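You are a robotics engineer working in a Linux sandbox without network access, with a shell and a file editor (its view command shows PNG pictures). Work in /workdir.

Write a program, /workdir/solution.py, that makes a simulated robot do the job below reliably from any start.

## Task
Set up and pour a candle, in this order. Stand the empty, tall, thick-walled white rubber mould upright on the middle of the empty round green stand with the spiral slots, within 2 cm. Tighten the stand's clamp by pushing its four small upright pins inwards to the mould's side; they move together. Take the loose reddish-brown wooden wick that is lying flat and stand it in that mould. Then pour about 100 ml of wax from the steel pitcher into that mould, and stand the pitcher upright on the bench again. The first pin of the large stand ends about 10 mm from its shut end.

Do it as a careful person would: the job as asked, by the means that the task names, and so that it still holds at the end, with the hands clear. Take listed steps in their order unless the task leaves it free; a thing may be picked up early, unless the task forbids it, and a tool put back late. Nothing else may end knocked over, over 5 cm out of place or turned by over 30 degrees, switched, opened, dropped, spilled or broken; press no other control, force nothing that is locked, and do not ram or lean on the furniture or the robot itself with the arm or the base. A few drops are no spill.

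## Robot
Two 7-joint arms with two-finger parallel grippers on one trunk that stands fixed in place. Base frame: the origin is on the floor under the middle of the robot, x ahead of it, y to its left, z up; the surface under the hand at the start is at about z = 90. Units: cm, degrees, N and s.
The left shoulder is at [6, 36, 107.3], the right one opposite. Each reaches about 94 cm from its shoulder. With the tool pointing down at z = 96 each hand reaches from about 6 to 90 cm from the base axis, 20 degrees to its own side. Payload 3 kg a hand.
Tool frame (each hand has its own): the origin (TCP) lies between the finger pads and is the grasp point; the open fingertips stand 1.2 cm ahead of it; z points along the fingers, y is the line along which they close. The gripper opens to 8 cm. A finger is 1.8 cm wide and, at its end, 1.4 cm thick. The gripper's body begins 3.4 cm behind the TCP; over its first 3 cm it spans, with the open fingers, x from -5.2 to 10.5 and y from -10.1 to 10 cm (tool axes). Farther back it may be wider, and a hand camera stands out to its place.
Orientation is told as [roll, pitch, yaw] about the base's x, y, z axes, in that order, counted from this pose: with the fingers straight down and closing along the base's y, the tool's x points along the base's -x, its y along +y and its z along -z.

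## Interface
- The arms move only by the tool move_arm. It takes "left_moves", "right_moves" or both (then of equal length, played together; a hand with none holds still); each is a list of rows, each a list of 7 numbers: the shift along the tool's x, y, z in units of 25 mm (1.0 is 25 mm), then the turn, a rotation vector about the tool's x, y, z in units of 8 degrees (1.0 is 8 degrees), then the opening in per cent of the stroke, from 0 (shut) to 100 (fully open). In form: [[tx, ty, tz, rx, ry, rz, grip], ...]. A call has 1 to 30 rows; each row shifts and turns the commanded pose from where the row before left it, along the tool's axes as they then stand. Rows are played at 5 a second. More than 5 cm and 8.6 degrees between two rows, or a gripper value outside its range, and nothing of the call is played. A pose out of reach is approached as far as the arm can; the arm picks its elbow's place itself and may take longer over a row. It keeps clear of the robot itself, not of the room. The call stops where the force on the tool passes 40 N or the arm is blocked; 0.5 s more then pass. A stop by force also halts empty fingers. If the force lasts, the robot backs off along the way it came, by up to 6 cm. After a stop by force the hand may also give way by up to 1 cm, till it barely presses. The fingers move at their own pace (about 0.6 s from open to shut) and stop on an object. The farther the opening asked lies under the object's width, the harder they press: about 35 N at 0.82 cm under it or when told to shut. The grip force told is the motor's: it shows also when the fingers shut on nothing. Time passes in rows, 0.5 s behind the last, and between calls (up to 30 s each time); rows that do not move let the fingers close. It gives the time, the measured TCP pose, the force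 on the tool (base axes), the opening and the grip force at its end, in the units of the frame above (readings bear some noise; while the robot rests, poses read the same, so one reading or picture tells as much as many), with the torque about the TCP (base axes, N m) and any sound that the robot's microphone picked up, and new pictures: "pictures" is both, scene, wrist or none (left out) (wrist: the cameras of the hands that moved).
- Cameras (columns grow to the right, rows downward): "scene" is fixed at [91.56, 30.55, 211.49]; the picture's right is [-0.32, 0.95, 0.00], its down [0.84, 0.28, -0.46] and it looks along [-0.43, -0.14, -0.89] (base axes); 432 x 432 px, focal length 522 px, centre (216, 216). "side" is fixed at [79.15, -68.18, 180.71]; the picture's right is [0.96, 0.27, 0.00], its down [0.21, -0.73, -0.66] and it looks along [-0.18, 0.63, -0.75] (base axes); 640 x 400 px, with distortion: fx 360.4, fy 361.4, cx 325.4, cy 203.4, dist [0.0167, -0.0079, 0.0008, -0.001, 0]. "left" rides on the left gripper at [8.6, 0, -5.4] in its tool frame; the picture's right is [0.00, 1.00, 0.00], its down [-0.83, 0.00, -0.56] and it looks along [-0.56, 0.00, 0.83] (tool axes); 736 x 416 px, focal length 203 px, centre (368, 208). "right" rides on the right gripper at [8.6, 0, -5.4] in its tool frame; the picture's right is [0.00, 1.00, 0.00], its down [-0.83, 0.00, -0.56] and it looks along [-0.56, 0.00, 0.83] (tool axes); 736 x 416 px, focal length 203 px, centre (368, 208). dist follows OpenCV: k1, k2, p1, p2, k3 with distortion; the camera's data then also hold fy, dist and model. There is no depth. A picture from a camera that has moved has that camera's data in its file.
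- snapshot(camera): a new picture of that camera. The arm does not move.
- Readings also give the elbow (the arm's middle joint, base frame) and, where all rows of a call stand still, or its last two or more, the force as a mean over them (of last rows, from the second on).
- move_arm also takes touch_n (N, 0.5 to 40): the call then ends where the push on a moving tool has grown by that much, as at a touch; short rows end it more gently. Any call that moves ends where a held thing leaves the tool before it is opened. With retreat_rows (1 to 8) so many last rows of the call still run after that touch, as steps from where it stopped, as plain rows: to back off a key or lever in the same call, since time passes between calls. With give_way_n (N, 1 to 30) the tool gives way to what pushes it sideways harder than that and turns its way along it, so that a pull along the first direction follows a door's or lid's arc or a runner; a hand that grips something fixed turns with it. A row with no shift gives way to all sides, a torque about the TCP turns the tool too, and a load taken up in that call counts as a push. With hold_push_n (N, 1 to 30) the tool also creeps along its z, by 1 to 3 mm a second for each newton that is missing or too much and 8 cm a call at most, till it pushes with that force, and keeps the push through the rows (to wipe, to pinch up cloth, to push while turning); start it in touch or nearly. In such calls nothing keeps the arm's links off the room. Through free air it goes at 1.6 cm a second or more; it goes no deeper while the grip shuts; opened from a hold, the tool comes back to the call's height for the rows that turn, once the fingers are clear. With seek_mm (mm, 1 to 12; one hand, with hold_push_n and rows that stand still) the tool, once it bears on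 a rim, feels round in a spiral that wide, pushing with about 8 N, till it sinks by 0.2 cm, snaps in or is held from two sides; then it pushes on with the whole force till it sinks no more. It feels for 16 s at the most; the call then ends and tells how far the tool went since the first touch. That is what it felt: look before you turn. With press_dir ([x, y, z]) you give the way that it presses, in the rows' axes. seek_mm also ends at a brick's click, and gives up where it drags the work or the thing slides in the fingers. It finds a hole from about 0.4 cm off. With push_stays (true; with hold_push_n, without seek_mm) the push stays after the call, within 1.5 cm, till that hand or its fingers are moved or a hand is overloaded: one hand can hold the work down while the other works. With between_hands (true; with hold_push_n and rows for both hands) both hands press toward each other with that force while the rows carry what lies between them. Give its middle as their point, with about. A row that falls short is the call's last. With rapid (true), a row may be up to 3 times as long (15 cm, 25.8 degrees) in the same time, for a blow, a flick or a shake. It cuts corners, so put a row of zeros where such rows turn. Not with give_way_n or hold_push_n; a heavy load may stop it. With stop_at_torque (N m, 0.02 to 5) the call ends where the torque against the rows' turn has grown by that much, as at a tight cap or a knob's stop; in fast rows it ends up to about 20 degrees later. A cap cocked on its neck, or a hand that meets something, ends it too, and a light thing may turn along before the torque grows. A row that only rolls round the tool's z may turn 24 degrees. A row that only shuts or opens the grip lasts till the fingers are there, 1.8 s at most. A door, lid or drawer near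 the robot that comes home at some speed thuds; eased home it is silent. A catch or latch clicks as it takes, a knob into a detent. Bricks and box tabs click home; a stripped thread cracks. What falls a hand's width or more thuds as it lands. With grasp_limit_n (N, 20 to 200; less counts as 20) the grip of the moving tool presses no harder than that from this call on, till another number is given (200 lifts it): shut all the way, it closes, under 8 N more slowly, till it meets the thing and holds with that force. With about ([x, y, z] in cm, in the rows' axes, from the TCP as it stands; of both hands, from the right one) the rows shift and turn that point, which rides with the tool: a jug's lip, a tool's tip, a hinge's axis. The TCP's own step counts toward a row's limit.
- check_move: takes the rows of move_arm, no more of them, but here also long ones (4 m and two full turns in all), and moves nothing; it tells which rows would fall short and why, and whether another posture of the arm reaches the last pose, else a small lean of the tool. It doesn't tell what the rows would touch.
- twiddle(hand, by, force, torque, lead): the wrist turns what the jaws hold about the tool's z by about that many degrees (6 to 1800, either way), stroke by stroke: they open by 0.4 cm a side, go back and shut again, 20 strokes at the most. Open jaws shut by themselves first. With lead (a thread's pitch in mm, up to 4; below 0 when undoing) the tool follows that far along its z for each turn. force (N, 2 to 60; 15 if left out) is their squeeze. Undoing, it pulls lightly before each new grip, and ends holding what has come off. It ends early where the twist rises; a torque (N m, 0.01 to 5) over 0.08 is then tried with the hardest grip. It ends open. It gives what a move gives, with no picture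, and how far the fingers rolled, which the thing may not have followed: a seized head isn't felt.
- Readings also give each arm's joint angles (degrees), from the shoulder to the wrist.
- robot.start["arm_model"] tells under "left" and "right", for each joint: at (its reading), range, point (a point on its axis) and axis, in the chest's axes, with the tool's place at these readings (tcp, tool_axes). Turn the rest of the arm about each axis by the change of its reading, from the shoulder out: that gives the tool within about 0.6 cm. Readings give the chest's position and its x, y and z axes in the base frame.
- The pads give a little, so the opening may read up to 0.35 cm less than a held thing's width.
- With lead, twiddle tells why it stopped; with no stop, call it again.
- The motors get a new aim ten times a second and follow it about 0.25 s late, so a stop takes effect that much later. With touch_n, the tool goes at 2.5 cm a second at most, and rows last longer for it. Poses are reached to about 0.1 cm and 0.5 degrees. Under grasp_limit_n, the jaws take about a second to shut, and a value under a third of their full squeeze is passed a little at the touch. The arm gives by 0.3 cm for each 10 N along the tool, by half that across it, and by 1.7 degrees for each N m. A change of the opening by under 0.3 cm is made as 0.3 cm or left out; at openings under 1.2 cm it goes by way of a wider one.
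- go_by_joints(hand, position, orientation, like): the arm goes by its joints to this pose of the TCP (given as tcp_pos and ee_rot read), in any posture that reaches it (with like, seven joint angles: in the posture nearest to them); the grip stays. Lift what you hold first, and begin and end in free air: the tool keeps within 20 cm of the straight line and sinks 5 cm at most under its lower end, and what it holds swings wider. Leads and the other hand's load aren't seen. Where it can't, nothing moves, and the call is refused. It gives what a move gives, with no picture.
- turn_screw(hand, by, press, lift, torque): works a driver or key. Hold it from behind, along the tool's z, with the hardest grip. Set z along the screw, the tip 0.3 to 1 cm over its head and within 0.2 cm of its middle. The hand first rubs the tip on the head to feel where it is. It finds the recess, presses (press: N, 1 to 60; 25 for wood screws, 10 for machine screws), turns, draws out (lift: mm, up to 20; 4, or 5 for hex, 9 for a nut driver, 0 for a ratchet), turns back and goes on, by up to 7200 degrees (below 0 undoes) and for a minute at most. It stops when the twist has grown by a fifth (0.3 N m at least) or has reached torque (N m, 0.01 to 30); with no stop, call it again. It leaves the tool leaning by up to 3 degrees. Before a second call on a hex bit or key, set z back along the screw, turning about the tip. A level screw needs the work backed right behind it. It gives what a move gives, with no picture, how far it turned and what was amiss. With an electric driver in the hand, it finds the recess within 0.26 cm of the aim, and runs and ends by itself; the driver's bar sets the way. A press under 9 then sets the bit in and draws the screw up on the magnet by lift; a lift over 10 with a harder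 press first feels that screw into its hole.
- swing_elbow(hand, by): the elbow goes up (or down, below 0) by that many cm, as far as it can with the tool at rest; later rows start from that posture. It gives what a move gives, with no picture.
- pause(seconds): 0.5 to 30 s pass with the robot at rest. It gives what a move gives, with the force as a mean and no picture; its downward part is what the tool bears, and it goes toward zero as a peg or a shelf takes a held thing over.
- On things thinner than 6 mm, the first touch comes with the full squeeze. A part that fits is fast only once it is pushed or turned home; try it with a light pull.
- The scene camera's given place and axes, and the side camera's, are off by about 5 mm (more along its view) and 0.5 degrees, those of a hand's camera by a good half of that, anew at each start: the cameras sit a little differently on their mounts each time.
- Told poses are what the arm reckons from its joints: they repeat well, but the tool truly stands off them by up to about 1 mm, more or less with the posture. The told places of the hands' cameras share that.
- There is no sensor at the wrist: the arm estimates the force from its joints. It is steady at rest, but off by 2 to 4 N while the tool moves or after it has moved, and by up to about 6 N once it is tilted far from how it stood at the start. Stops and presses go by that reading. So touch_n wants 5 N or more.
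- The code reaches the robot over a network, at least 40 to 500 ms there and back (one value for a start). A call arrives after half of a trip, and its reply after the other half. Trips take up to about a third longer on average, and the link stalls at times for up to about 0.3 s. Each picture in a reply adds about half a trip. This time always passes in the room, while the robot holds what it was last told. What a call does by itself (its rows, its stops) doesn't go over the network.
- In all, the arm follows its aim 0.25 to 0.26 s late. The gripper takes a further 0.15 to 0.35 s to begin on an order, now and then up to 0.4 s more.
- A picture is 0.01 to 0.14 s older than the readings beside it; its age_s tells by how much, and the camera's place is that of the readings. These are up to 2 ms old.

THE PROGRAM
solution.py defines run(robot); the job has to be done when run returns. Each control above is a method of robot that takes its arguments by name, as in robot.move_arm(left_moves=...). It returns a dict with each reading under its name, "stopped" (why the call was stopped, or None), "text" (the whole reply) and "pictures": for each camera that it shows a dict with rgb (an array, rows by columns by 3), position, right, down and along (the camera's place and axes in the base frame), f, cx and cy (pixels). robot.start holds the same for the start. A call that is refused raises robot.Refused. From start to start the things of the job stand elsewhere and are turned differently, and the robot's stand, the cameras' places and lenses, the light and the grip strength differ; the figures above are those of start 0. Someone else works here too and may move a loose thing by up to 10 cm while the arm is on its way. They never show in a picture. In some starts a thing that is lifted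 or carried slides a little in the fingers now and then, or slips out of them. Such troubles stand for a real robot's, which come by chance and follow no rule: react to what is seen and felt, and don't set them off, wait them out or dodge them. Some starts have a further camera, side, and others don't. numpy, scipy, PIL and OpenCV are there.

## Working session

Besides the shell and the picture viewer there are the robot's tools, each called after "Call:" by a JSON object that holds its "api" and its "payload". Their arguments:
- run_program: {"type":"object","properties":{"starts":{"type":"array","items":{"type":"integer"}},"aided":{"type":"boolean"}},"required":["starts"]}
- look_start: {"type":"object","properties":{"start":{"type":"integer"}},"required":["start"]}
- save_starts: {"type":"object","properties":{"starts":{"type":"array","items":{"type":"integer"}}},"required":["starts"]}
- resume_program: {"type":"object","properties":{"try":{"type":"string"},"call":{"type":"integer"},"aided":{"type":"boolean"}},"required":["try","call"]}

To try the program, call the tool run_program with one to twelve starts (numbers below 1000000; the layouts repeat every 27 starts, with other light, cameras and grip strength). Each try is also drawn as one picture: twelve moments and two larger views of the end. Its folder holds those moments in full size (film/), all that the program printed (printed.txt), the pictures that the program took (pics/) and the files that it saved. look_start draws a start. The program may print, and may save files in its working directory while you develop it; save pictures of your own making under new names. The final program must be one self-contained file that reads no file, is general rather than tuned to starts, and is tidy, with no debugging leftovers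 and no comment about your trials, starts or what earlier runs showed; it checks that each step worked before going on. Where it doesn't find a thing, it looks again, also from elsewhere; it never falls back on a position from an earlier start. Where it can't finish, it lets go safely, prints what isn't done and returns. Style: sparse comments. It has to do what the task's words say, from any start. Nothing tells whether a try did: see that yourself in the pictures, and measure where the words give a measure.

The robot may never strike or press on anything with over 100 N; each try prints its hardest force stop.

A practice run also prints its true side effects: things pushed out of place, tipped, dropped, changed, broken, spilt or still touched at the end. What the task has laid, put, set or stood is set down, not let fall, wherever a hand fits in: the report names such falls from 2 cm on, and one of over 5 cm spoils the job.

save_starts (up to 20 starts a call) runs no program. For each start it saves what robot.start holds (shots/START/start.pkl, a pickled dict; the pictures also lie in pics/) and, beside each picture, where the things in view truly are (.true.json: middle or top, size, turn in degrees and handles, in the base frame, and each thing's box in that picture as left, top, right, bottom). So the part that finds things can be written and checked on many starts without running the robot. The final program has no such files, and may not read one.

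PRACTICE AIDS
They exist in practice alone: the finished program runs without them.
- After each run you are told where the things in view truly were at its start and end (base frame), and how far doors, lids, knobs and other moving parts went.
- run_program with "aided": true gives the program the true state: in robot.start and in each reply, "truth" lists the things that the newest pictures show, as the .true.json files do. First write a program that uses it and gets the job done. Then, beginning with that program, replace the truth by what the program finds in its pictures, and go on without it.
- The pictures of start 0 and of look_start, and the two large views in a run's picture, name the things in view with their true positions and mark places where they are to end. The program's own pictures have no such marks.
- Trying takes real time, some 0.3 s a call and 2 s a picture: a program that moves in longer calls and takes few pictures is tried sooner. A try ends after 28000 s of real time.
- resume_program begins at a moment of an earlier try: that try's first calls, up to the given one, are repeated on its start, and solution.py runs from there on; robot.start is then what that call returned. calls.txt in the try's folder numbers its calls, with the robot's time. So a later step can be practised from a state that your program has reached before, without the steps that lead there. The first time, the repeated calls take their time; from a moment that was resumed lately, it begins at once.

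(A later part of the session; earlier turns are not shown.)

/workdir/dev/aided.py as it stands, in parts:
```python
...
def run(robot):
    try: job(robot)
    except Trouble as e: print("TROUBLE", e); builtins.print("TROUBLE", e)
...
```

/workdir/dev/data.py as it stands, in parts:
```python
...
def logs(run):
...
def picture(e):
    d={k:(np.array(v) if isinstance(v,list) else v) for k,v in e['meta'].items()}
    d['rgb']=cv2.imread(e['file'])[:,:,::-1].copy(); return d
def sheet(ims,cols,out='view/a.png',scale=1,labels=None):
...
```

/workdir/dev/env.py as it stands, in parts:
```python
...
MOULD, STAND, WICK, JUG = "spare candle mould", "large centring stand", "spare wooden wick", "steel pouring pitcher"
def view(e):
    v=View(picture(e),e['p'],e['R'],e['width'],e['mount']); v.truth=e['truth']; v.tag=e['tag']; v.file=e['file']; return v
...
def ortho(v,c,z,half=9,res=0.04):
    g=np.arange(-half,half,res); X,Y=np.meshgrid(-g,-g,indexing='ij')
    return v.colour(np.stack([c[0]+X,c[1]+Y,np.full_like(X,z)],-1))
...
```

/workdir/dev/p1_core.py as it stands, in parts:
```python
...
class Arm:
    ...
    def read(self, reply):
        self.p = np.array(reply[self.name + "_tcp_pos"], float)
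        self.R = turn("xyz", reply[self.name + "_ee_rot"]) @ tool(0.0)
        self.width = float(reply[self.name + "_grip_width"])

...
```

Call:
{"api": "run_program", "payload": {"starts": [3,5,6,7,8,9,10,11], "aided": true}}

```text
start 3: the program ran to its end; ended at 181 s after 153 calls; force stops 0; side effects: none; picture: runs/018_start3/film.png
truly, at the start (base frame, cm): spare candle mould middle [64.0, -17.0, 93.5], turned -90.0 degrees; large centring stand top [60.0, 5.0, 91.5], turned -95.0 degrees; spare wooden wick middle [50.0, -2.6, 90.4], turned 0.0 degrees; steel pouring pitcher middle [53.5, 22.8, 96.0], turned 111.0 degrees; bench casting area top [78.5, 5.0, 90.0], turned -90.0 degrees; fourth pin of the large stand middle [54.4, 5.0, 91.9], slid to -0.5 (shut -0.6, open 1.9); large stand spiral plate middle [60.0, 4.9, 91.2], turned to -14.0 degrees (shut -14.0, open 51.0); large centring stand middle [60.0, 5.0, 90.4], turned -90.0 degrees; thank-you card middle [70.5, 32.5, 90.0], turned -96.0 degrees; small flat lid mould middle [77.3, 17.0, 90.5], turned -90.0 degrees; flat pot lid middle [76.8, 5.5, 90.3], turned -90.0 degrees; small candle middle [83.8, 24.7, 93.3], turned 10.0 degrees; ink pad middle [69.9, 45.5, 90.7], turned -90.0 degrees; knobbed disc casting middle [85.6, 8.2, 92.2], turned -66.0 degrees
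truly, at the end (base frame, cm): spare candle mould middle [60.1, 5.3, 95.0], turned -66.0 degrees; large centring stand top [60.1, 5.4, 91.5], turned -71.0 degrees; spare wooden wick middle [60.1, 5.3, 98.4], turned 0.0 degrees; steel pouring pitcher middle [54.4, 24.2, 96.0], turned 180.0 degrees; bench casting area top [78.5, 5.0, 90.0], turned -90.0 degrees; third pin of the large stand middle [60.1, 10.1, 91.9], slid to 0.38 (shut -0.6, open 1.9); thank-you card middle [70.5, 32.5, 90.0], turned -96.0 degrees; fourth pin of the large stand middle [55.3, 5.4, 91.9], slid to 0.38 (shut -0.6, open 1.9); large stand spiral plate middle [60.1, 5.3, 91.2], turned to 10.5 degrees (shut -14.0, open 51.0); small candle wick middle [83.6, 24.6, 97.3], turned to 0.0 degrees (shut -85.0, open 68.0); large centring stand middle [60.1, 5.4, 90.4], turned -90.0 degrees; small flat lid mould middle [77.3, 17.0, 90.5], turned -90.0 degrees; small candle middle [83.8, 24.7, 93.3], turned 10.0 degrees; flat disc casting middle [80.2, -5.9, 91.2], turned -90.0 degrees; large flat lid mould middle [80.2, -5.9, 90.7], turned -90.0 degrees; ink pad middle [69.9, 45.5, 90.7], turned -90.0 degrees
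truly, parts that move: fourth pin of the large stand slides from -6 (shut) to 19 (open) mm: -5 at the start, -5 to 3.8 on the way, 3.8 at the end; large stand spiral plate turns from -14 (shut) to 51 (open) degrees: -14 at the start, -14 to 10.5 on the way, 10.5 at the end; first pin of the large stand slides from -6 (shut) to 19 (open) mm: -5 at the start, -5 to 3.8 on the way, 3.8 at the end; third pin of the large stand slides from -6 (shut) to 19 (open) mm: -5 at the start, -5 to 3.8 on the way, 3.8 at the end; second pin of the large stand slides from -6 (shut) to 19 (open) mm: -5 at the start, -5 to 3.8 on the way, 3.8 at the end; ink pad lid turns from 0 (shut) to 180 (open) degrees: 180 at the start, 180 to 180 on the way, 180 at the end; vibrator switch turns from 0 (shut) to 50 (open) degrees: -0 at the start, -0 to -0 on the way, -0 at the end; vibrating plate slides from -2 (shut) to 5 (open) mm: 0 at the start, 0 to 0 on the way, 0 at the end

start 5: the program ran to its end; ended at 48 s after 38 calls; force stops 1, the hardest at 40 N; side effects: stand large was pushed out of place; mould candle spare is still touched; picture: runs/018_start5/film.png
truly, at the start (base frame, cm): spare candle mould middle [57.1, -11.6, 93.5], turned 177.0 degrees; large centring stand top [55.0, 5.0, 91.5], turned -95.0 degrees; first pin of the large stand middle [55.0, -0.7, 91.9], slid to -0.5 (shut -0.6, open 1.9); spare wooden wick middle [45.0, -2.6, 90.4], turned 0.0 degrees; steel pouring pitcher middle [50.7, 42.7, 96.0], turned 3.0 degrees; bench casting area top [73.5, 5.0, 90.0], turned -90.0 degrees; third pin of the large stand middle [55.0, 10.6, 91.9], slid to -0.5 (shut -0.6, open 1.9); vibrating plate middle [72.0, -51.0, 98.9], slid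 to 0.0 (shut -0.2, open 0.5); fourth pin of the large stand middle [49.4, 5.0, 91.9], slid to -0.5 (shut -0.6, open 1.9); large stand spiral plate middle [55.0, 4.9, 91.2], turned to -14.0 degrees (shut -14.0, open 51.0); second pin of the large stand middle [60.6, 4.9, 91.9], slid to -0.5 (shut -0.6, open 1.9); large finned lid mould middle [84.3, -16.7, 92.0], turned -98.0 degrees; large centring stand middle [55.0, 5.0, 90.4], turned -90.0 degrees; flat disc casting middle [75.2, -5.9, 91.2], turned -90.0 degrees; vibrator switch middle [62.5, -52.0, 92.9], turned to -0.0 degrees (shut 0.0, open 50.0); vibrating table middle [72.0, -51.0, 93.5], turned -90.0 degrees
truly, at the end (base frame, cm): spare candle mould middle [55.0, 4.8, 94.2], turned 178.0 degrees; large centring stand top [54.3, 14.4, 91.5], turned -94.0 degrees; first pin of the large stand middle [52.5, 9.9, 91.9], slid to 0.32 (shut -0.6, open 1.9); spare wooden wick middle [45.0, -2.6, 90.4], turned 0.0 degrees; steel pouring pitcher middle [50.7, 42.7, 96.0], turned 3.0 degrees; bench casting area top [73.5, 5.0, 90.0], turned -90.0 degrees; second pin of the large stand middle [58.8, 12.6, 91.9], slid to 0.32 (shut -0.6, open 1.9); large stand spiral plate middle [54.4, 14.3, 91.2], turned to 9.0 degrees (shut -14.0, open 51.0); large centring stand middle [54.3, 14.4, 90.4], turned -112.0 degrees; fourth pin of the large stand middle [49.9, 16.2, 91.9], slid to 0.32 (shut -0.6, open 1.9); third pin of the large stand middle [56.1, 18.9, 91.9], slid to 0.32 (shut -0.6, open 1.9); flat pot lid middle [71.8, 5.5, 90.3], turned -90.0 degrees; small flat lid mould middle [72.3, 17.0, 90.5], turned -90.0 degrees; flat disc casting middle [75.2, -5.9, 91.2], turned -90.0 degrees; large flat lid mould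 middle [75.2, -5.9, 90.7], turned -90.0 degrees; knobbed disc casting middle [80.6, 8.2, 92.2], turned -66.0 degrees
truly, parts that move: first pin of the large stand slides from -6 (shut) to 19 (open) mm: -5 at the start, -5 to 3.2 on the way, 3.2 at the end; third pin of the large stand slides from -6 (shut) to 19 (open) mm: -5 at the start, -5 to 3.2 on the way, 3.2 at the end; vibrating plate slides from -2 (shut) to 5 (open) mm: 0 at the start, 0 to 0 on the way, 0 at the end; fourth pin of the large stand slides from -6 (shut) to 19 (open) mm: -5 at the start, -5 to 3.2 on the way, 3.2 at the end; large stand spiral plate turns from -14 (shut) to 51 (open) degrees: -14 at the start, -14 to 9 on the way, 9 at the end; second pin of the large stand slides from -6 (shut) to 19 (open) mm: -5 at the start, -5 to 3.2 on the way, 3.2 at the end; vibrator switch turns from 0 (shut) to 50 (open) degrees: -0 at the start, -0 to -0 on the way, -0 at the end; ink pad lid turns from 0 (shut) to 180 (open) degrees: 180 at the start, 180 to 180 on the way, 180 at the end
TROUBLE the right arm stopped short (stopped in row 3 (right hand): the force on the tool passed its limit at 40 N (the readings are from after the stop); the commanded pose is now the measured one)

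start 6: the program ran to its end; ended at 207 s after 157 calls; force stops 0; side effects: none; picture: runs/018_start6/film.png
truly, at the start (base frame, cm): spare candle mould middle [52.7, -14.5, 93.5], turned -174.0 degrees; large centring stand top [50.0, 5.0, 91.5], turned -95.0 degrees; first pin of the large stand middle [50.0, -0.7, 91.9], slid to -0.5 (shut -0.6, open 1.9); spare wooden wick middle [40.0, -2.6, 90.4], turned 0.0 degrees; steel pouring pitcher middle [49.1, 23.5, 96.0], turned 93.0 degrees; bench casting area top [68.5, 5.0, 90.0], turned -90.0 degrees; vibrating plate middle [67.0, -51.0, 98.9], slid to 0.0 (shut -0.2, open 0.5); third pin of the large stand middle [50.0, 10.6, 91.9], slid to -0.5 (shut -0.6, open 1.9); small candle middle [73.8, 24.7, 93.3], turned 10.0 degrees; vibrating table middle [67.0, -51.0, 93.5], turned -90.0 degrees; small flat lid mould middle [67.3, 17.0, 90.5], turned -90.0 degrees; vibrator switch middle [57.5, -52.0, 92.9], turned to -0.0 degrees (shut 0.0, open 50.0); second pin of the large stand middle [55.6, 4.9, 91.9], slid to -0.5 (shut -0.6, open 1.9); thank-you card middle [60.5, 32.5, 90.0], turned -96.0 degrees; wick bar middle [84.5, 28.4, 98.7], turned -91.0 degrees; large stand spiral plate middle [50.0, 4.9, 91.2], turned to -14.0 degrees (shut -14.0, open 51.0)
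truly, at the end (base frame, cm): spare candle mould middle [50.0, 5.3, 95.0], turned -151.0 degrees; large centring stand top [50.0, 5.3, 91.5], turned -69.0 degrees; spare wooden wick middle [50.2, 5.2, 98.4], turned 0.0 degrees; steel pouring pitcher middle [50.3, 24.8, 96.0], turned 180.0 degrees; bench casting area top [68.5, 5.0, 90.0], turned -90.0 degrees; small candle wick middle [73.6, 24.6, 97.3], turned to 0.0 degrees (shut -85.0, open 68.0); thank-you card middle [60.5, 32.5, 90.0], turned -96.0 degrees; third pin of the large stand middle [50.1, 10.0, 91.9], slid to 0.46 (shut -0.6, open 1.9); small flat lid mould middle [67.3, 17.0, 90.5], turned -90.0 degrees; small candle middle [73.8, 24.7, 93.3], turned 10.0 degrees; second pin of the large stand middle [54.7, 5.3, 91.9], slid to 0.46 (shut -0.6, open 1.9); large stand spiral plate middle [50.1, 5.3, 91.2], turned to 12.7 degrees (shut -14.0, open 51.0); large centring stand middle [50.0, 5.3, 90.4], turned -90.0 degrees; ink pad middle [59.9, 45.5, 90.7], turned -90.0 degrees; flat disc casting middle [70.2, -5.9, 91.2], turned -90.0 degrees; flat pot lid middle [66.8, 5.5, 90.3], turned -90.0 degrees
truly, parts that move: first pin of the large stand slides from -6 (shut) to 19 (open) mm: -5 at the start, -5 to 4.6 on the way, 4.6 at the end; vibrating plate slides from -2 (shut) to 5 (open) mm: 0 at the start, 0 to 0 on the way, 0 at the end; third pin of the large stand slides from -6 (shut) to 19 (open) mm: -5 at the start, -5 to 4.6 on the way, 4.6 at the end; vibrator switch turns from 0 (shut) to 50 (open) degrees: -0 at the start, -0 to -0 on the way, -0 at the end; second pin of the large stand slides from -6 (shut) to 19 (open) mm: -5 at the start, -5 to 4.6 on the way, 4.6 at the end; large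 stand spiral plate turns from -14 (shut) to 51 (open) degrees: -14 at the start, -14 to 12.8 on the way, 12.7 at the end; fourth pin of the large stand slides from -6 (shut) to 19 (open) mm: -5 at the start, -5 to 4.6 on the way, 4.6 at the end; ink pad lid turns from 0 (shut) to 180 (open) degrees: 180 at the start, 180 to 180 on the way, 180 at the end

start 7: the program ran to its end; ended at 199 s after 161 calls; force stops 0; side effects: none; picture: runs/018_start7/film.png
truly, at the start (base frame, cm): spare candle mould middle [61.1, -27.1, 93.5], turned 86.0 degrees; large centring stand top [55.0, 5.0, 91.5], turned -95.0 degrees; first pin of the large stand middle [55.0, -0.7, 91.9], slid to -0.5 (shut -0.6, open 1.9); spare wooden wick middle [45.0, -2.6, 90.4], turned 0.0 degrees; steel pouring pitcher middle [51.0, 46.7, 96.0], turned -73.0 degrees; bench casting area top [73.5, 5.0, 90.0], turned -90.0 degrees; third pin of the large stand middle [55.0, 10.6, 91.9], slid to -0.5 (shut -0.6, open 1.9); small flat lid mould middle [72.3, 17.0, 90.5], turned -90.0 degrees; small candle middle [78.8, 24.7, 93.3], turned 10.0 degrees; second pin of the large stand middle [60.6, 4.9, 91.9], slid to -0.5 (shut -0.6, open 1.9); thank-you card middle [65.5, 32.5, 90.0], turned -96.0 degrees; large stand spiral plate middle [55.0, 4.9, 91.2], turned to -14.0 degrees (shut -14.0, open 51.0); fourth pin of the large stand middle [49.4, 5.0, 91.9], slid to -0.5 (shut -0.6, open 1.9); large centring stand middle [55.0, 5.0, 90.4], turned -90.0 degrees; flat pot lid middle [71.8, 5.5, 90.3], turned -90.0 degrees; knobbed disc casting middle [80.6, 8.2, 92.2], turned -66.0 degrees
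truly, at the end (base frame, cm): spare candle mould middle [55.0, 5.3, 95.0], turned 107.0 degrees; large centring stand top [55.0, 5.5, 91.5], turned -74.0 degrees; first pin of the large stand middle [55.0, 0.6, 91.9], slid to 0.27 (shut -0.6, open 1.9); spare wooden wick middle [55.1, 5.4, 98.4], turned 0.0 degrees; steel pouring pitcher middle [53.6, 35.3, 96.0], turned -178.0 degrees; bench casting area top [73.5, 5.0, 90.0], turned -90.0 degrees; thank-you card middle [65.5, 32.5, 90.0], turned -96.0 degrees; ink pad middle [64.9, 45.5, 90.7], turned -90.0 degrees; ink pad lid middle [72.2, 45.5, 90.3], turned to 180.0 degrees (shut 0.0, open 180.0); small candle middle [78.8, 24.7, 93.3], turned 10.0 degrees; second pin of the large stand middle [59.9, 5.4, 91.9], slid to 0.27 (shut -0.6, open 1.9); large stand spiral plate middle [55.1, 5.4, 91.2], turned to 7.6 degrees (shut -14.0, open 51.0); large centring stand middle [55.0, 5.5, 90.4], turned -91.0 degrees; flat disc casting middle [75.2, -5.9, 91.2], turned -90.0 degrees; small flat lid mould middle [72.3, 17.0, 90.5], turned -90.0 degrees; large flat lid mould middle [75.2, -5.9, 90.7], turned -90.0 degrees
truly, parts that move: first pin of the large stand slides from -6 (shut) to 19 (open) mm: -5 at the start, -5 to 2.7 on the way, 2.7 at the end; third pin of the large stand slides from -6 (shut) to 19 (open) mm: -5 at the start, -5 to 2.7 on the way, 2.7 at the end; second pin of the large stand slides from -6 (shut) to 19 (open) mm: -5 at the start, -5 to 2.7 on the way, 2.7 at the end; large stand spiral plate turns from -14 (shut) to 51 (open) degrees: -14 at the start, -14 to 7.6 on the way, 7.6 at the end; fourth pin of the large stand slides from -6 (shut) to 19 (open) mm: -5 at the start, -5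 to 2.7 on the way, 2.7 at the end; ink pad lid turns from 0 (shut) to 180 (open) degrees: 180 at the start, 180 to 180 on the way, 180 at the end; vibrating plate slides from -2 (shut) to 5 (open) mm: 0 at the start, 0 to 0 on the way, 0 at the end; vibrator switch turns from 0 (shut) to 50 (open) degrees: -0 at the start, -0 to -0 on the way, -0 at the end

start 8: the program ran to its end; ended at 123 s after 85 calls; force stops 0; side effects: pitcher is still touched; picture: runs/018_start8/film.png
truly, at the start (base frame, cm): spare candle mould middle [63.8, -24.7, 93.5], turned 173.0 degrees; large centring stand top [60.0, 5.0, 91.5], turned -95.0 degrees; spare wooden wick middle [50.0, -2.6, 90.4], turned 0.0 degrees; steel pouring pitcher middle [47.0, 35.4, 96.0], turned 62.0 degrees; bench casting area top [78.5, 5.0, 90.0], turned -90.0 degrees; fourth pin of the large stand middle [54.4, 5.0, 91.9], slid to -0.5 (shut -0.6, open 1.9); third pin of the large stand middle [60.0, 10.6, 91.9], slid to -0.5 (shut -0.6, open 1.9); large stand spiral plate middle [60.0, 4.9, 91.2], turned to -14.0 degrees (shut -14.0, open 51.0); vibrating plate middle [77.0, -51.0, 98.9], slid to 0.0 (shut -0.2, open 0.5); large centring stand middle [60.0, 5.0, 90.4], turned -90.0 degrees; vibrator switch middle [67.5, -52.0, 92.9], turned to -0.0 degrees (shut 0.0, open 50.0)
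truly, at the end (base frame, cm): spare candle mould middle [60.0, 5.3, 95.0], turned -165.0 degrees; large centring stand top [60.0, 5.5, 91.5], turned -73.0 degrees; first pin of the large stand middle [59.9, 0.6, 91.9], slid to 0.3 (shut -0.6, open 1.9); spare wooden wick middle [59.9, 5.3, 98.4], turned 0.0 degrees; steel pouring pitcher middle [46.3, 34.1, 96.0], turned 60.0 degrees; bench casting area top [78.5, 5.0, 90.0], turned -90.0 degrees; large stand spiral plate middle [60.0, 5.4, 91.2], turned to 8.4 degrees (shut -14.0, open 51.0); second pin of the large stand middle [64.8, 5.4, 91.9], slid to 0.3 (shut -0.6, open 1.9); fourth pin of the large stand middle [55.1, 5.5, 91.9], slid to 0.3 (shut -0.6, open 1.9); large centring stand middle [60.0, 5.5, 90.4], turned -91.0 degrees; flat disc casting middle [80.2, -5.9, 91.2], turned -90.0 degrees; large flat lid mould middle [80.2, -5.9, 90.7], turned -90.0 degrees; thank-you card middle [70.5, 32.5, 90.0], turned -96.0 degrees; flat pot lid middle [76.8, 5.5, 90.3], turned -90.0 degrees; ink pad middle [69.9, 45.5, 90.7], turned -90.0 degrees; large finned lid mould middle [89.3, -16.7, 92.0], turned -98.0 degrees
truly, parts that move: fourth pin of the large stand slides from -6 (shut) to 19 (open) mm: -5 at the start, -5 to 3 on the way, 3 at the end; third pin of the large stand slides from -6 (shut) to 19 (open) mm: -5 at the start, -5 to 3 on the way, 3 at the end; large stand spiral plate turns from -14 (shut) to 51 (open) degrees: -14 at the start, -14 to 8.4 on the way, 8.4 at the end; vibrating plate slides from -2 (shut) to 5 (open) mm: 0 at the start, 0 to 0 on the way, 0 at the end; vibrator switch turns from 0 (shut) to 50 (open) degrees: -0 at the start, -0 to -0 on the way, -0 at the end;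 first pin of the large stand slides from -6 (shut) to 19 (open) mm: -5 at the start, -5 to 3 on the way, 3 at the end; second pin of the large stand slides from -6 (shut) to 19 (open) mm: -5 at the start, -5 to 3 on the way, 3 at the end; ink pad lid turns from 0 (shut) to 180 (open) degrees: 180 at the start, 180 to 180 on the way, 180 at the end
TROUBLE the left arm stopped short (stopped in row 4 (left hand): the held thing left the tool; the commanded pose is now the measured one)

start 9: the program ran to its end; ended at 173 s after 160 calls; force stops 0; side effects: none; picture: runs/018_start9/film.png
truly, at the start (base frame, cm): spare candle mould middle [65.3, -19.2, 93.5], turned -173.0 degrees; large centring stand top [55.0, 5.0, 91.5], turned -95.0 degrees; first pin of the large stand middle [55.0, -0.7, 91.9], slid to -0.5 (shut -0.6, open 1.9); spare wooden wick middle [45.0, -2.6, 90.4], turned 0.0 degrees; steel pouring pitcher middle [44.2, 32.4, 96.0], turned 72.0 degrees; bench casting area top [73.5, 5.0, 90.0], turned -90.0 degrees; third pin of the large stand middle [55.0, 10.6, 91.9], slid to -0.5 (shut -0.6, open 1.9); fourth pin of the large stand middle [49.4, 5.0, 91.9], slid to -0.5 (shut -0.6, open 1.9); large stand spiral plate middle [55.0, 4.9, 91.2], turned to -14.0 degrees (shut -14.0, open 51.0); large centring stand middle [55.0, 5.0, 90.4], turned -90.0 degrees; second pin of the large stand middle [60.6, 4.9, 91.9], slid to -0.5 (shut -0.6, open 1.9); vibrating plate middle [72.0, -51.0, 98.9], slid to 0.0 (shut -0.2, open 0.5); flat disc casting middle [75.2, -5.9, 91.2], turned -90.0 degrees; large finned lid mould middle [84.3, -16.7, 92.0], turned -98.0 degrees; thank-you card middle [65.5, 32.5, 90.0],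 turned -96.0 degrees; vibrator switch middle [62.5, -52.0, 92.9], turned to -0.0 degrees (shut 0.0, open 50.0)
truly, at the end (base frame, cm): spare candle mould middle [55.0, 5.3, 95.0], turned -148.0 degrees; large centring stand top [55.0, 5.3, 91.5], turned -69.0 degrees; spare wooden wick middle [45.3, 7.1, 90.4], turned -1.0 degrees; steel pouring pitcher middle [46.0, 33.5, 96.0], turned -179.0 degrees; bench casting area top [73.5, 5.0, 90.0], turned -90.0 degrees; thank-you card middle [65.5, 32.5, 90.0], turned -96.0 degrees; ink pad middle [64.9, 45.5, 90.7], turned -90.0 degrees; large stand spiral plate middle [55.1, 5.3, 91.2], turned to 12.3 degrees (shut -14.0, open 51.0); large centring stand middle [55.0, 5.3, 90.4], turned -90.0 degrees; flat disc casting middle [75.2, -5.9, 91.2], turned -90.0 degrees; large flat lid mould middle [75.2, -5.9, 90.7], turned -90.0 degrees; small candle wick middle [78.6, 24.6, 97.3], turned to 0.0 degrees (shut -85.0, open 68.0); ink pad lid middle [72.2, 45.5, 90.3], turned to 180.0 degrees (shut 0.0, open 180.0); small flat lid mould middle [72.3, 17.0, 90.5], turned -90.0 degrees; small candle middle [78.8, 24.7, 93.3], turned 10.0 degrees; flat pot lid middle [71.8, 5.5, 90.3], turned -90.0 degrees
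truly, parts that move: first pin of the large stand slides from -6 (shut) to 19 (open) mm: -5 at the start, -5 to 4.4 on the way, 4.4 at the end; third pin of the large stand slides from -6 (shut) to 19 (open) mm: -5 at the start, -5 to 4.4 on the way, 4.4 at the end; fourth pin of the large stand slides from -6 (shut) to 19 (open) mm: -5 at the start, -5 to 4.4 on the way, 4.4 at the end; large stand spiral plate turns from -14 (shut) to 51 (open) degrees: -14 at the start, -14 to 12.3 on the way, 12.3 at the end; second pin of the large stand slides from -6 (shut) to 19 (open) mm: -5 at the start, -5 to 4.4 on the way, 4.4 at the end; vibrating plate slides from -2 (shut) to 5 (open) mm: 0 at the start, 0 to 0 on the way, 0 at the end; vibrator switch turns from 0 (shut) to 50 (open) degrees: -0 at the start, -0 to -0 on the way, -0 at the end; ink pad lid turns from 0 (shut) to 180 (open) degrees: 180 at the start, 180 to 180 on the way, 180 at the end

start 10: the program ran to its end; ended at 176 s after 163 calls; force stops 0; side effects: none; picture: runs/018_start10/film.png
truly, at the start (base frame, cm): spare candle mould middle [58.6, -14.8, 93.5], turned -176.0 degrees; large centring stand top [55.0, 5.0, 91.5], turned -95.0 degrees; first pin of the large stand middle [55.0, -0.7, 91.9], slid to -0.5 (shut -0.6, open 1.9); spare wooden wick middle [45.0, -2.6, 90.4], turned 0.0 degrees; steel pouring pitcher middle [41.7, 26.7, 96.0], turned -14.0 degrees; bench casting area top [73.5, 5.0, 90.0], turned -90.0 degrees; third pin of the large stand middle [55.0, 10.6, 91.9], slid to -0.5 (shut -0.6, open 1.9); small flat lid mould middle [72.3, 17.0, 90.5], turned -90.0 degrees; second pin of the large stand middle [60.6, 4.9, 91.9], slid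 to -0.5 (shut -0.6, open 1.9); small candle middle [78.8, 24.7, 93.3], turned 10.0 degrees; thank-you card middle [65.5, 32.5, 90.0], turned -96.0 degrees; large stand spiral plate middle [55.0, 4.9, 91.2], turned to -14.0 degrees (shut -14.0, open 51.0); fourth pin of the large stand middle [49.4, 5.0, 91.9], slid to -0.5 (shut -0.6, open 1.9); large centring stand middle [55.0, 5.0, 90.4], turned -90.0 degrees; flat pot lid middle [71.8, 5.5, 90.3], turned -90.0 degrees; knobbed disc casting middle [80.6, 8.2, 92.2], turned -66.0 degrees
truly, at the end (base frame, cm): spare candle mould middle [55.1, 5.3, 95.0], turned -152.0 degrees; large centring stand top [55.0, 5.4, 91.5], turned -71.0 degrees; spare wooden wick middle [55.1, 5.3, 98.4], turned 0.0 degrees; steel pouring pitcher middle [44.4, 26.2, 96.0], turned -180.0 degrees; bench casting area top [73.5, 5.0, 90.0], turned -90.0 degrees; third pin of the large stand middle [55.1, 10.1, 91.9], slid to 0.39 (shut -0.6, open 1.9); thank-you card middle [65.5, 32.5, 90.0], turned -96.0 degrees; large stand spiral plate middle [55.1, 5.3, 91.2], turned to 10.7 degrees (shut -14.0, open 51.0); large centring stand middle [55.0, 5.4, 90.4], turned -90.0 degrees; flat disc casting middle [75.2, -5.9, 91.2], turned -90.0 degrees; large flat lid mould middle [75.2, -5.9, 90.7], turned -90.0 degrees; ink pad middle [64.9, 45.5, 90.7], turned -90.0 degrees; small flat lid mould middle [72.3, 17.0, 90.5], turned -90.0 degrees; small candle wick middle [78.6, 24.6, 97.3], turned to 0.0 degrees (shut -85.0, open 68.0); small candle middle [78.8, 24.7, 93.3], turned 10.0 degrees; flat pot lid middle [71.8, 5.5, 90.3], turned -90.0 degrees
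truly, parts that move: first pin of the large stand slides from -6 (shut) to 19 (open) mm: -5 at the start, -5 to 3.9 on the way, 3.9 at the end; third pin of the large stand slides from -6 (shut) to 19 (open) mm: -5 at the start, -5 to 3.9 on the way, 3.9 at the end; second pin of the large stand slides from -6 (shut) to 19 (open) mm: -5 at the start, -5 to 3.9 on the way, 3.9 at the end; large stand spiral plate turns from -14 (shut) to 51 (open) degrees: -14 at the start, -14 to 10.7 on the way, 10.7 at the end; fourth pin of the large stand slides from -6 (shut) to 19 (open) mm: -5 at the start, -5 to 3.9 on the way, 3.9 at the end; ink pad lid turns from 0 (shut) to 180 (open) degrees: 180 at the start, 180 to 180 on the way, 180 at the end; vibrating plate slides from -2 (shut) to 5 (open) mm: 0 at the start, 0 to 0 on the way, 0 at the end; large candle wick turns from -85 (shut) to 68 (open) degrees: 0 at the start, 0 to 0 on the way, 0 at the end

start 11: the program ran to its end; ended at 172 s after 143 calls; force stops 0; side effects: none; picture: runs/018_start11/film.png
truly, at the start (base frame, cm): spare candle mould middle [60.3, -18.4, 93.5], turned -1.0 degrees; large centring stand top [55.0, 10.0, 91.5], turned -95.0 degrees; first pin of the large stand middle [55.0, 4.3, 91.9], slid to -0.5 (shut -0.6, open 1.9); spare wooden wick middle [45.0, 2.4, 90.4], turned 0.0 degrees; steel pouring pitcher middle [41.2, 26.6, 96.0], turned -103.0 degrees; bench casting area top [73.5, 10.0, 90.0], turned -90.0 degrees; third pin of the large stand middle [55.0, 15.6, 91.9], slid to -0.5 (shut -0.6, open 1.9); fourth pin of the large stand middle [49.4, 10.0, 91.9], slid to -0.5 (shut -0.6, open 1.9); vibrating plate middle [72.0, -46.0, 98.9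], slid to 0.0 (shut -0.2, open 0.5); second pin of the large stand middle [60.6, 9.9, 91.9], slid to -0.5 (shut -0.6, open 1.9); large stand spiral plate middle [55.0, 9.9, 91.2], turned to -14.0 degrees (shut -14.0, open 51.0); large centring stand middle [55.0, 10.0, 90.4], turned -90.0 degrees; small flat lid mould middle [72.3, 22.0, 90.5], turned -90.0 degrees; thank-you card middle [65.5, 37.5, 90.0], turned -96.0 degrees; vibrating table middle [72.0, -46.0, 93.5], turned -90.0 degrees; vibrator switch middle [62.5, -47.0, 92.9], turned to -0.0 degrees (shut 0.0, open 50.0)
truly, at the end (base frame, cm): spare candle mould middle [55.0, 10.4, 95.0], turned 22.0 degrees; large centring stand top [55.1, 10.4, 91.5], turned -72.0 degrees; spare wooden wick middle [55.0, 10.4, 98.4], turned 0.0 degrees; steel pouring pitcher middle [42.6, 25.4, 96.0], turned -179.0 degrees; bench casting area top [73.5, 10.0, 90.0], turned -90.0 degrees; third pin of the large stand middle [55.1, 15.2, 91.9], slid to 0.35 (shut -0.6, open 1.9); fourth pin of the large stand middle [50.3, 10.5, 91.9], slid to 0.35 (shut -0.6, open 1.9); large stand spiral plate middle [55.1, 10.4, 91.2], turned to 9.9 degrees (shut -14.0, open 51.0); large centring stand middle [55.1, 10.4, 90.4], turned -90.0 degrees; second pin of the large stand middle [59.9, 10.4, 91.9], slid to 0.35 (shut -0.6, open 1.9); thank-you card middle [65.5, 37.5, 90.0], turned -96.0 degrees; flat disc casting middle [75.2, -0.9, 91.2], turned -90.0 degrees; large flat lid mould middle [75.2, -0.9, 90.7], turned -90.0 degrees; small flat lid mould middle [72.3, 22.0, 90.5], turned -90.0 degrees; small candle wick middle [78.6, 29.6, 97.3], turned to 0.0 degrees (shut -85.0, open 68.0); flat pot lid middle [71.8, 10.5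, 90.3], turned -90.0 degrees
truly, parts that move: first pin of the large stand slides from -6 (shut) to 19 (open) mm: -5 at the start, -5 to 3.6 on the way, 3.5 at the end; third pin of the large stand slides from -6 (shut) to 19 (open) mm: -5 at the start, -5 to 3.6 on the way, 3.5 at the end; fourth pin of the large stand slides from -6 (shut) to 19 (open) mm: -5 at the start, -5 to 3.6 on the way, 3.5 at the end; vibrating plate slides from -2 (shut) to 5 (open) mm: 0 at the start, 0 to 0 on the way, 0 at the end; second pin of the large stand slides from -6 (shut) to 19 (open) mm: -5 at the start, -5 to 3.6 on the way, 3.5 at the end; large stand spiral plate turns from -14 (shut) to 51 (open) degrees: -14 at the start, -14 to 9.9 on the way, 9.9 at the end; vibrator switch turns from 0 (shut) to 50 (open) degrees: -0 at the start, -0 to -0 on the way, -0 at the end; ink pad lid turns from 0 (shut) to 180 (open) degrees: 180 at the start, 180 to 180 on the way, 180 at the end
```

```bash
cd /workdir; for s in 5 8 9; do echo == $s; cat runs/018_start$s/dev.txt | cut -c1-150; done; for s in 3 6 7 10 11; do echo == $s; grep -E "MOVED|NEAR|tcp|set at|pins|^\[|^ml|poured|touch" runs/018_start$s/dev.txt| cut -c1-220; done
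```

```text
== 5
low [57.1, -11.6, 93.5] 177.0 0  in hand [0.  3.9 2. ] w 3.62
held [57.0, -11.7, 95.7] 177.0 1  in hand [0.1 3.8 2.7] w 0.89
over [54.9, 4.9, 95.7] 177.0 1  in hand [0.1 3.8 2.7] w 0.89
over [55.0, 5.0, 95.0] 176.0 1  in hand [0.1 3.9 2.7] w 0.89
tcp [ 0.05 -3.83  7.24]
set at 97.64 [ 0.5 -9.6  4. ] [-0. -0.  0.]
TROUBLE the right arm stopped short (stopped in row 3 (right hand): the force on the tool passed its limit at 40 N (the readings are from after the st
== 8
low [63.8, -24.7, 93.5] 173.0 0  in hand [0.  3.9 2. ] w 3.58
held [63.8, -24.8, 96.4] 174.0 0  in hand [0.1 3.8 2. ] w 0.86
over [59.9, 4.8, 96.4] 174.0 0  in hand [0.  3.8 2. ] w 0.86
over [60.0, 4.8, 95.5] 174.0 0  in hand [0.  3.8 2.1] w 0.86
tcp [ 0.1  -4.04  6.62]
set at 97.02 [-0.1 -0.2  4.6] [ 0.05 -0.14  0.  ]
pins [0.3] [0.  0.5 0. ] [ 0.  -0.2  4.6]
low [50.0, -2.6, 90.4] 0.0 93  in hand [-3.8  0.   2.7] w 3.39
held [50.0, -2.6, 94.1] 0.0 93  in hand [-3.8 -0.   0.9] w 1.34
offer [50.0, -4.6, 107.3] 1.0 43  in hand [-3.8 -0.   0.9] w 1.34
meet [50.0, -4.6, 107.3] 1.0 43  in hand [-3.8 -0.   0.9] w 1.34
taken [50.0, -4.7, 107.3] 0.0 43  in hand [-0.  -0.   5.6] w 0.1
over [59.9, 5.2, 105.3] 0.0 0  in hand [ 0.  -0.   6.2] w 0.08
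down [59.9, 5.3, 98.5] 0.0 0  in hand [ 0.1 -0.   5.4] w 0.08
stood 103.85 [59.9, 5.3, 98.4] 0.0 0  
low [47.0, 35.4, 96.0] 62.0 0  in hand [-0.  -5.   3.1] w 6.82
TROUBLE the left arm stopped short (stopped in row 4 (left hand): the held thing left the tool; the commanded pose is now the measured one)
== 9
low [65.3, -19.2, 93.5] -173.0 0  in hand [0.1 3.9 2. ] w 3.57
held [65.4, -19.3, 96.4] -174.0 0  in hand [-0.1  3.8  2. ] w 0.87
over [55.0, 4.9, 96.4] -174.0 0  in hand [-0.1  3.9  2. ] w 0.87
over [55.0, 5.0, 95.4] -174.0 0  in hand [-0.   3.8  2. ] w 0.87
tcp [ 0.01 -3.81  6.6 ]
set at 97.0 [0.  0.  4.6] [0.02 0.06 0.  ]
pins [0.44] [0.  0.3 0. ] [0.  0.1 4.6]
low [45.0, -2.6, 90.4] 0.0 93  in hand [-3.9  0.   2.6] w 3.39
held [44.9, -2.7, 94.1] 0.0 93  in hand [-3.8  0.1  0.9] w 1.36
offer [44.9, -4.3, 107.3] 0.0 43  in hand [-3.8  0.1  1. ] w 1.36
meet [45.0, -4.3, 107.3] 0.0 43  in hand [-3.8 -0.   1. ] w 1.36
taken [44.9, -4.4, 107.3] 0.0 43  in hand [0.2 0.1 5.6] w 0.09
over [45.3, 7.1, 90.4] -1.0 93  in hand [ 9.7  1.6 21.1] w 0.09
down [45.3, 7.1, 90.4] -1.0 93  in hand [ 9.8  1.6 13.4] w 0.09
stood 103.8 [45.3, 7.1, 90.4] -1.0 93  
low [44.2, 32.4, 96.0] 72.0 0  in hand [-0.  -5.   3.2] w 6.79
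held [44.1, 32.1, 99.5] 72.0 1  in hand [-0.  -4.8  3.1] w 4.47
staged [65.1, 17.7, 99.5] -180.0 1  in hand [-0.  -4.9  3.1] w 4.47
[(66.0, 1), (67.5, 3), (69.0, 28), (70.5, 51), (70.5, 62), (70.5, 72), (70.5, 76), (71.0, 76), (71.5, 83), (71.5, 86), (72.0, 87), (72.5, 92), (72.5, 
poured [65.2, 6.3, 102.9] -179.0 32  in hand [-0.1 -4.9  3. ] w 4.47
back [46.1, 33.5, 99.6] -179.0 2  in hand [-0.  -4.9  3. ] w 4.47
set 99.12 [46.0, 33.5, 96.0] -179.0 0  
ml 101.39999999998038
== 3
tcp [ 0.08 -3.97  6.64]
set at 97.04 [ 0.  -0.1  4.6] [ 0.07 -0.07  0.  ]
pins [0.38] [0.  0.4 0. ] [ 0.  -0.1  4.6]
[(63.0, 2), (64.5, 31), (64.5, 51), (64.5, 67), (64.5, 70), (65.0, 73), (65.5, 76), (66.0, 80), (66.5, 84), (66.5, 89), (66.5, 94), (66.5, 97)]
poured [70.3, 6.4, 102.9] -180.0 32  in hand [ 0.1 -4.8  3. ] w 4.47
ml 101.39999999998038
== 6
tcp [-0.04 -3.87  6.65]
set at 97.05 [ 0.  -0.1  4.6] [-0.05 -0.05  0.  ]
pins [0.46] [0.  0.3 0. ] [0.  0.  4.6]
[(66.0, 2), (67.5, 28), (69.0, 50), (69.0, 64), (69.0, 70), (69.5, 73), (70.0, 83), (70.0, 87), (70.0, 89), (70.5, 90), (71.0, 92), (71.5, 97)]
poured [60.2, 6.3, 103.0] 180.0 32  in hand [ 0.  -4.9  3. ] w 4.49
ml 99.83999999998014
== 7
tcp [-0.02 -3.99  6.62]
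set at 97.02 [-0.1 -0.2  4.6] [ 0.01 -0.08  0.  ]
pins [0.27] [0.  0.5 0. ] [ 0.  -0.2  4.6]
[(67.5, 12), (69.0, 42), (69.0, 61), (69.0, 70), (69.0, 73), (69.5, 76), (70.0, 76), (70.5, 78), (71.0, 89), (71.0, 89), (71.5, 94), (71.5, 98)]
poured [65.2, 6.4, 103.0] -178.0 32  in hand [ 0.1 -4.8  3. ] w 4.47
ml 98.27999999997989
== 10
tcp [ 0.02 -3.92  6.64]
set at 97.04 [ 0.1 -0.1  4.6] [-0. -0.  0.]
pins [0.39] [0.  0.4 0. ] [ 0.1 -0.1  4.6]
[(67.5, 1), (69.0, 27), (70.5, 48), (70.5, 66), (70.5, 76), (70.5, 76), (71.0, 80), (71.5, 80), (72.0, 86), (72.0, 90), (72.0, 90), (72.5, 94), (72.5, 100)]
poured [65.3, 6.3, 103.1] -179.0 32  in hand [-0.  -4.8  2.9] w 4.47
ml 101.39999999998038
== 11
tcp [ 0.01 -3.85  6.58]
set at 96.98 [-0.1 -0.1  4.6] [-0.  0.  0.]
pins [0.36] [0.  0.3 0. ] [-0.1  0.   4.6]
[(61.5, 1), (63.0, 25), (64.5, 48), (64.5, 69), (64.5, 76), (64.5, 80), (65.0, 81), (65.5, 94)]
poured [65.6, 11.5, 102.8] -179.0 34  in hand [ 0.1 -4.6  3.4] w 4.5
ml 93.59999999997916
```

```bash
cd /workdir; python3 - <<'E'
exec(open('/workdir/dev/env.py').read())
ims=[];lab=[]
def add(run,tags,arm=None):
    for e in logs(run):
        if e['tag'] in tags and (arm is None or e['arm']==arm): ims.append(picture(e)['rgb']); lab.append(run[-7:]+' '+e['tag']+' '+e['arm'])
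add('runs/018_start5',('mould_held',)); add('runs/018_start9',('mould_held','mould_down'))
add('runs/018_start9',('wick_held','wick_meet','wick_between','wick_taken','wick_over'))
add('runs/018_start8',('wick_over',))
sheet(ims,3,scale=0.62,labels=lab)
E
sed -n 50,70p runs/018_start9/calls.txt; ls runs/018_start9 runs/018_start9/film; cat runs/018_start9/printed.txt
```

```text
50 62.0 s snapshot
51 64.4 s move_arm
52 64.5 s snapshot
53 67.5 s move_arm
54 67.6 s snapshot
55 67.8 s snapshot
56 69.8 s move_arm
57 69.9 s snapshot
58 72.1 s move_arm
59 73.3 s move_arm
60 74.6 s move_arm
61 74.7 s snapshot
62 76.1 s move_arm
63 82.7 s move_arm
64 83.7 s move_arm
65 86.8 s move_arm
66 88.0 s move_arm
67 88.1 s snapshot
68 88.2 s snapshot
69 89.7 s move_arm
70 89.7 s snapshot
runs/018_start9:
calls.txt
dev.txt
film
film.png
log.pkl
pics
printed.txt
solution.py

runs/018_start9/film:
00_0s.png
01_14s.png
02_25s.png
03_43s.png
04_60s.png
05_73s.png
06_88s.png
07_102s.png
08_118s.png
09_140s.png
10_157s.png
11_173s.png
```

View /workdir/view/a.png

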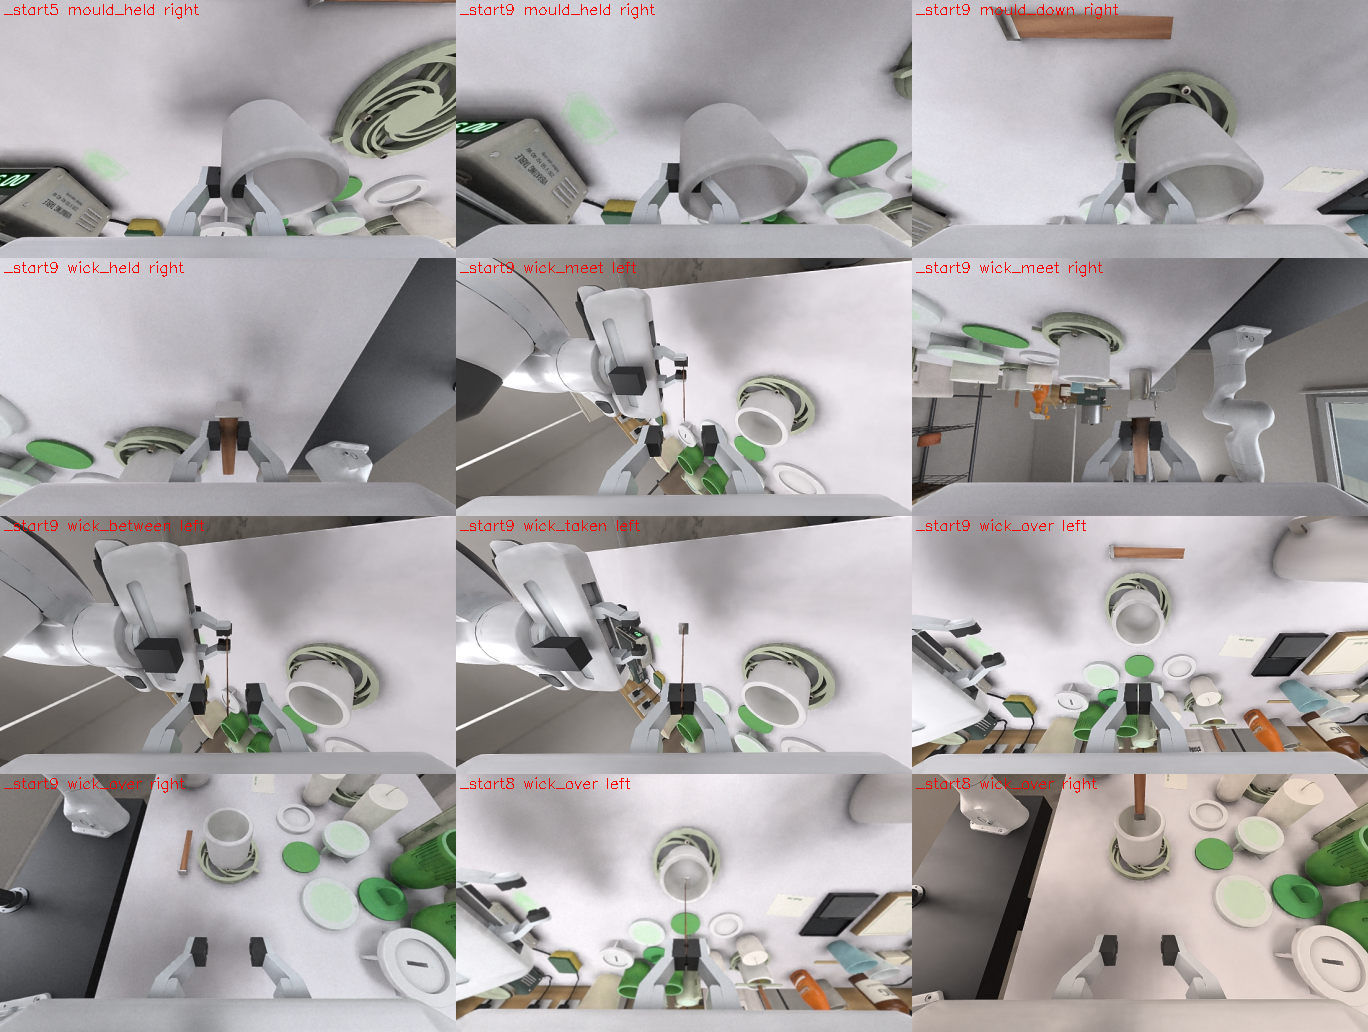

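```bash
cd /workdir; python3 - <<'E'
exec(open('/workdir/dev/env.py').read())
ims=[];lab=[]
for r in ('018_start3','018_start7','018_start8','018_start11'):
    L=logs('runs/'+r)
    for t,a in (('survey','right'),('survey','left'),('stand_top','right')):
        e=[e for e in L if e['tag']==t and e['arm']==a][0]; ims.append(picture(e)['rgb']); lab.append(r[-7:]+' '+t+' '+a)
sheet(ims,3,scale=0.62,labels=lab)
E
```

```text
(no output)
```

View /workdir/view/a.png

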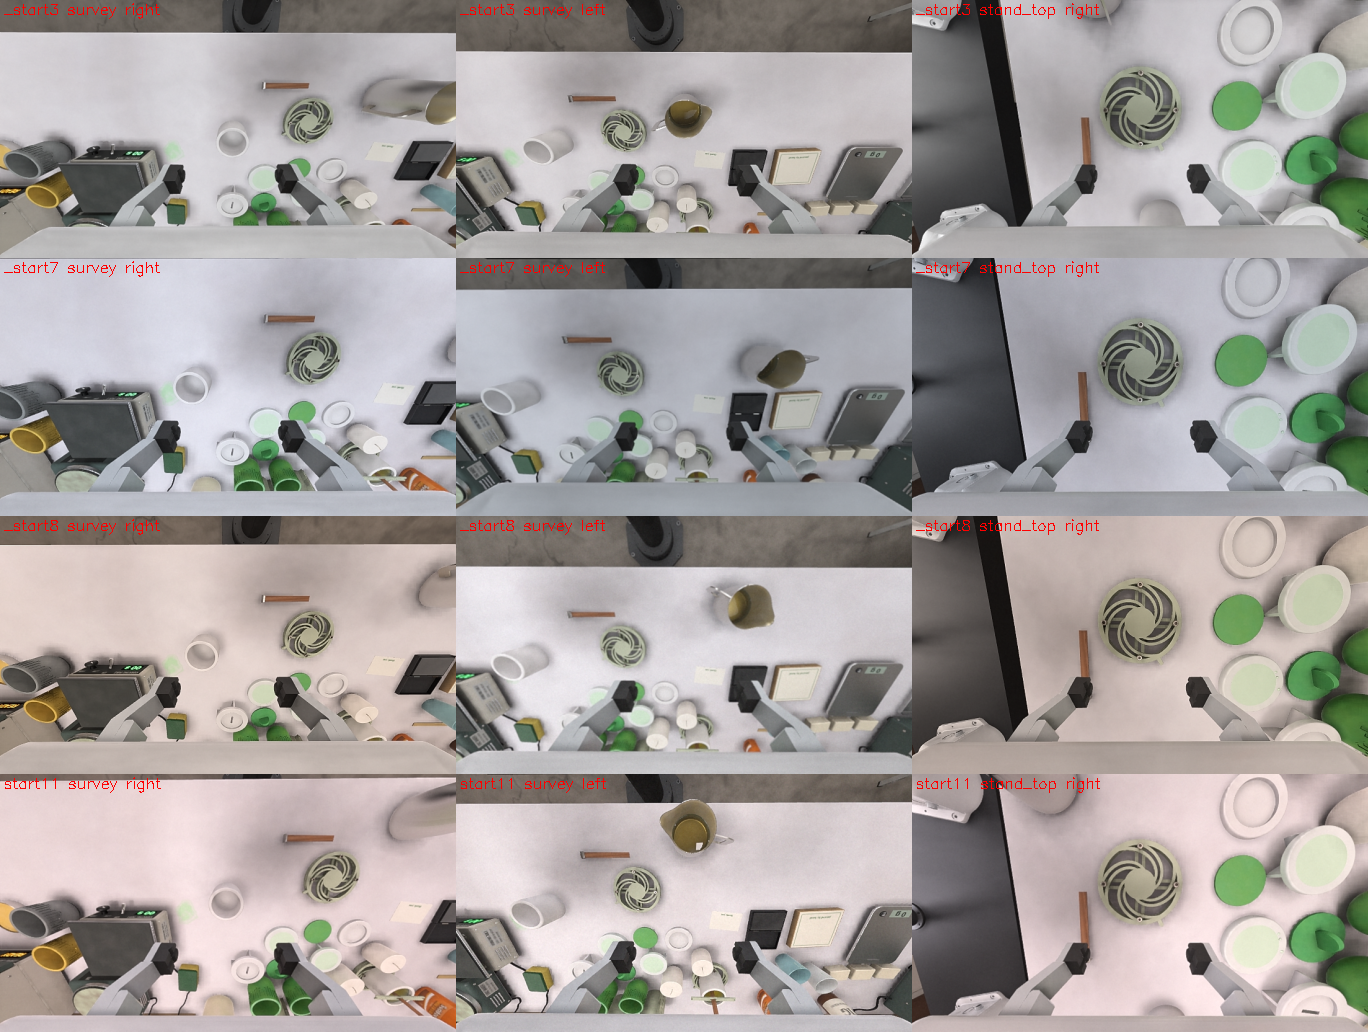

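```bash
cd /workdir; python3 - <<'E'
exec(open('/workdir/dev/env.py').read())
ims=[];lab=[]
for r in ('018_start3','018_start7','018_start8'):
    L=logs('runs/'+r)
    for t in ('stand_top','set_top','pins_before','pins_low','pins_after'):
        e=[e for e in L if e['tag']==t][0]; v=view(e); S=np.array(e['truth'][STAND+' top']['top']) if STAND+' top' in e['truth'] else S
        ims.append(cv2.resize(ortho(v,S,92.4,half=8,res=0.04),(275,275),interpolation=cv2.INTER_AREA)); lab.append(r[-2:]+' '+t)
sheet(ims,5,labels=lab)
E
```

```text
(no output)
```

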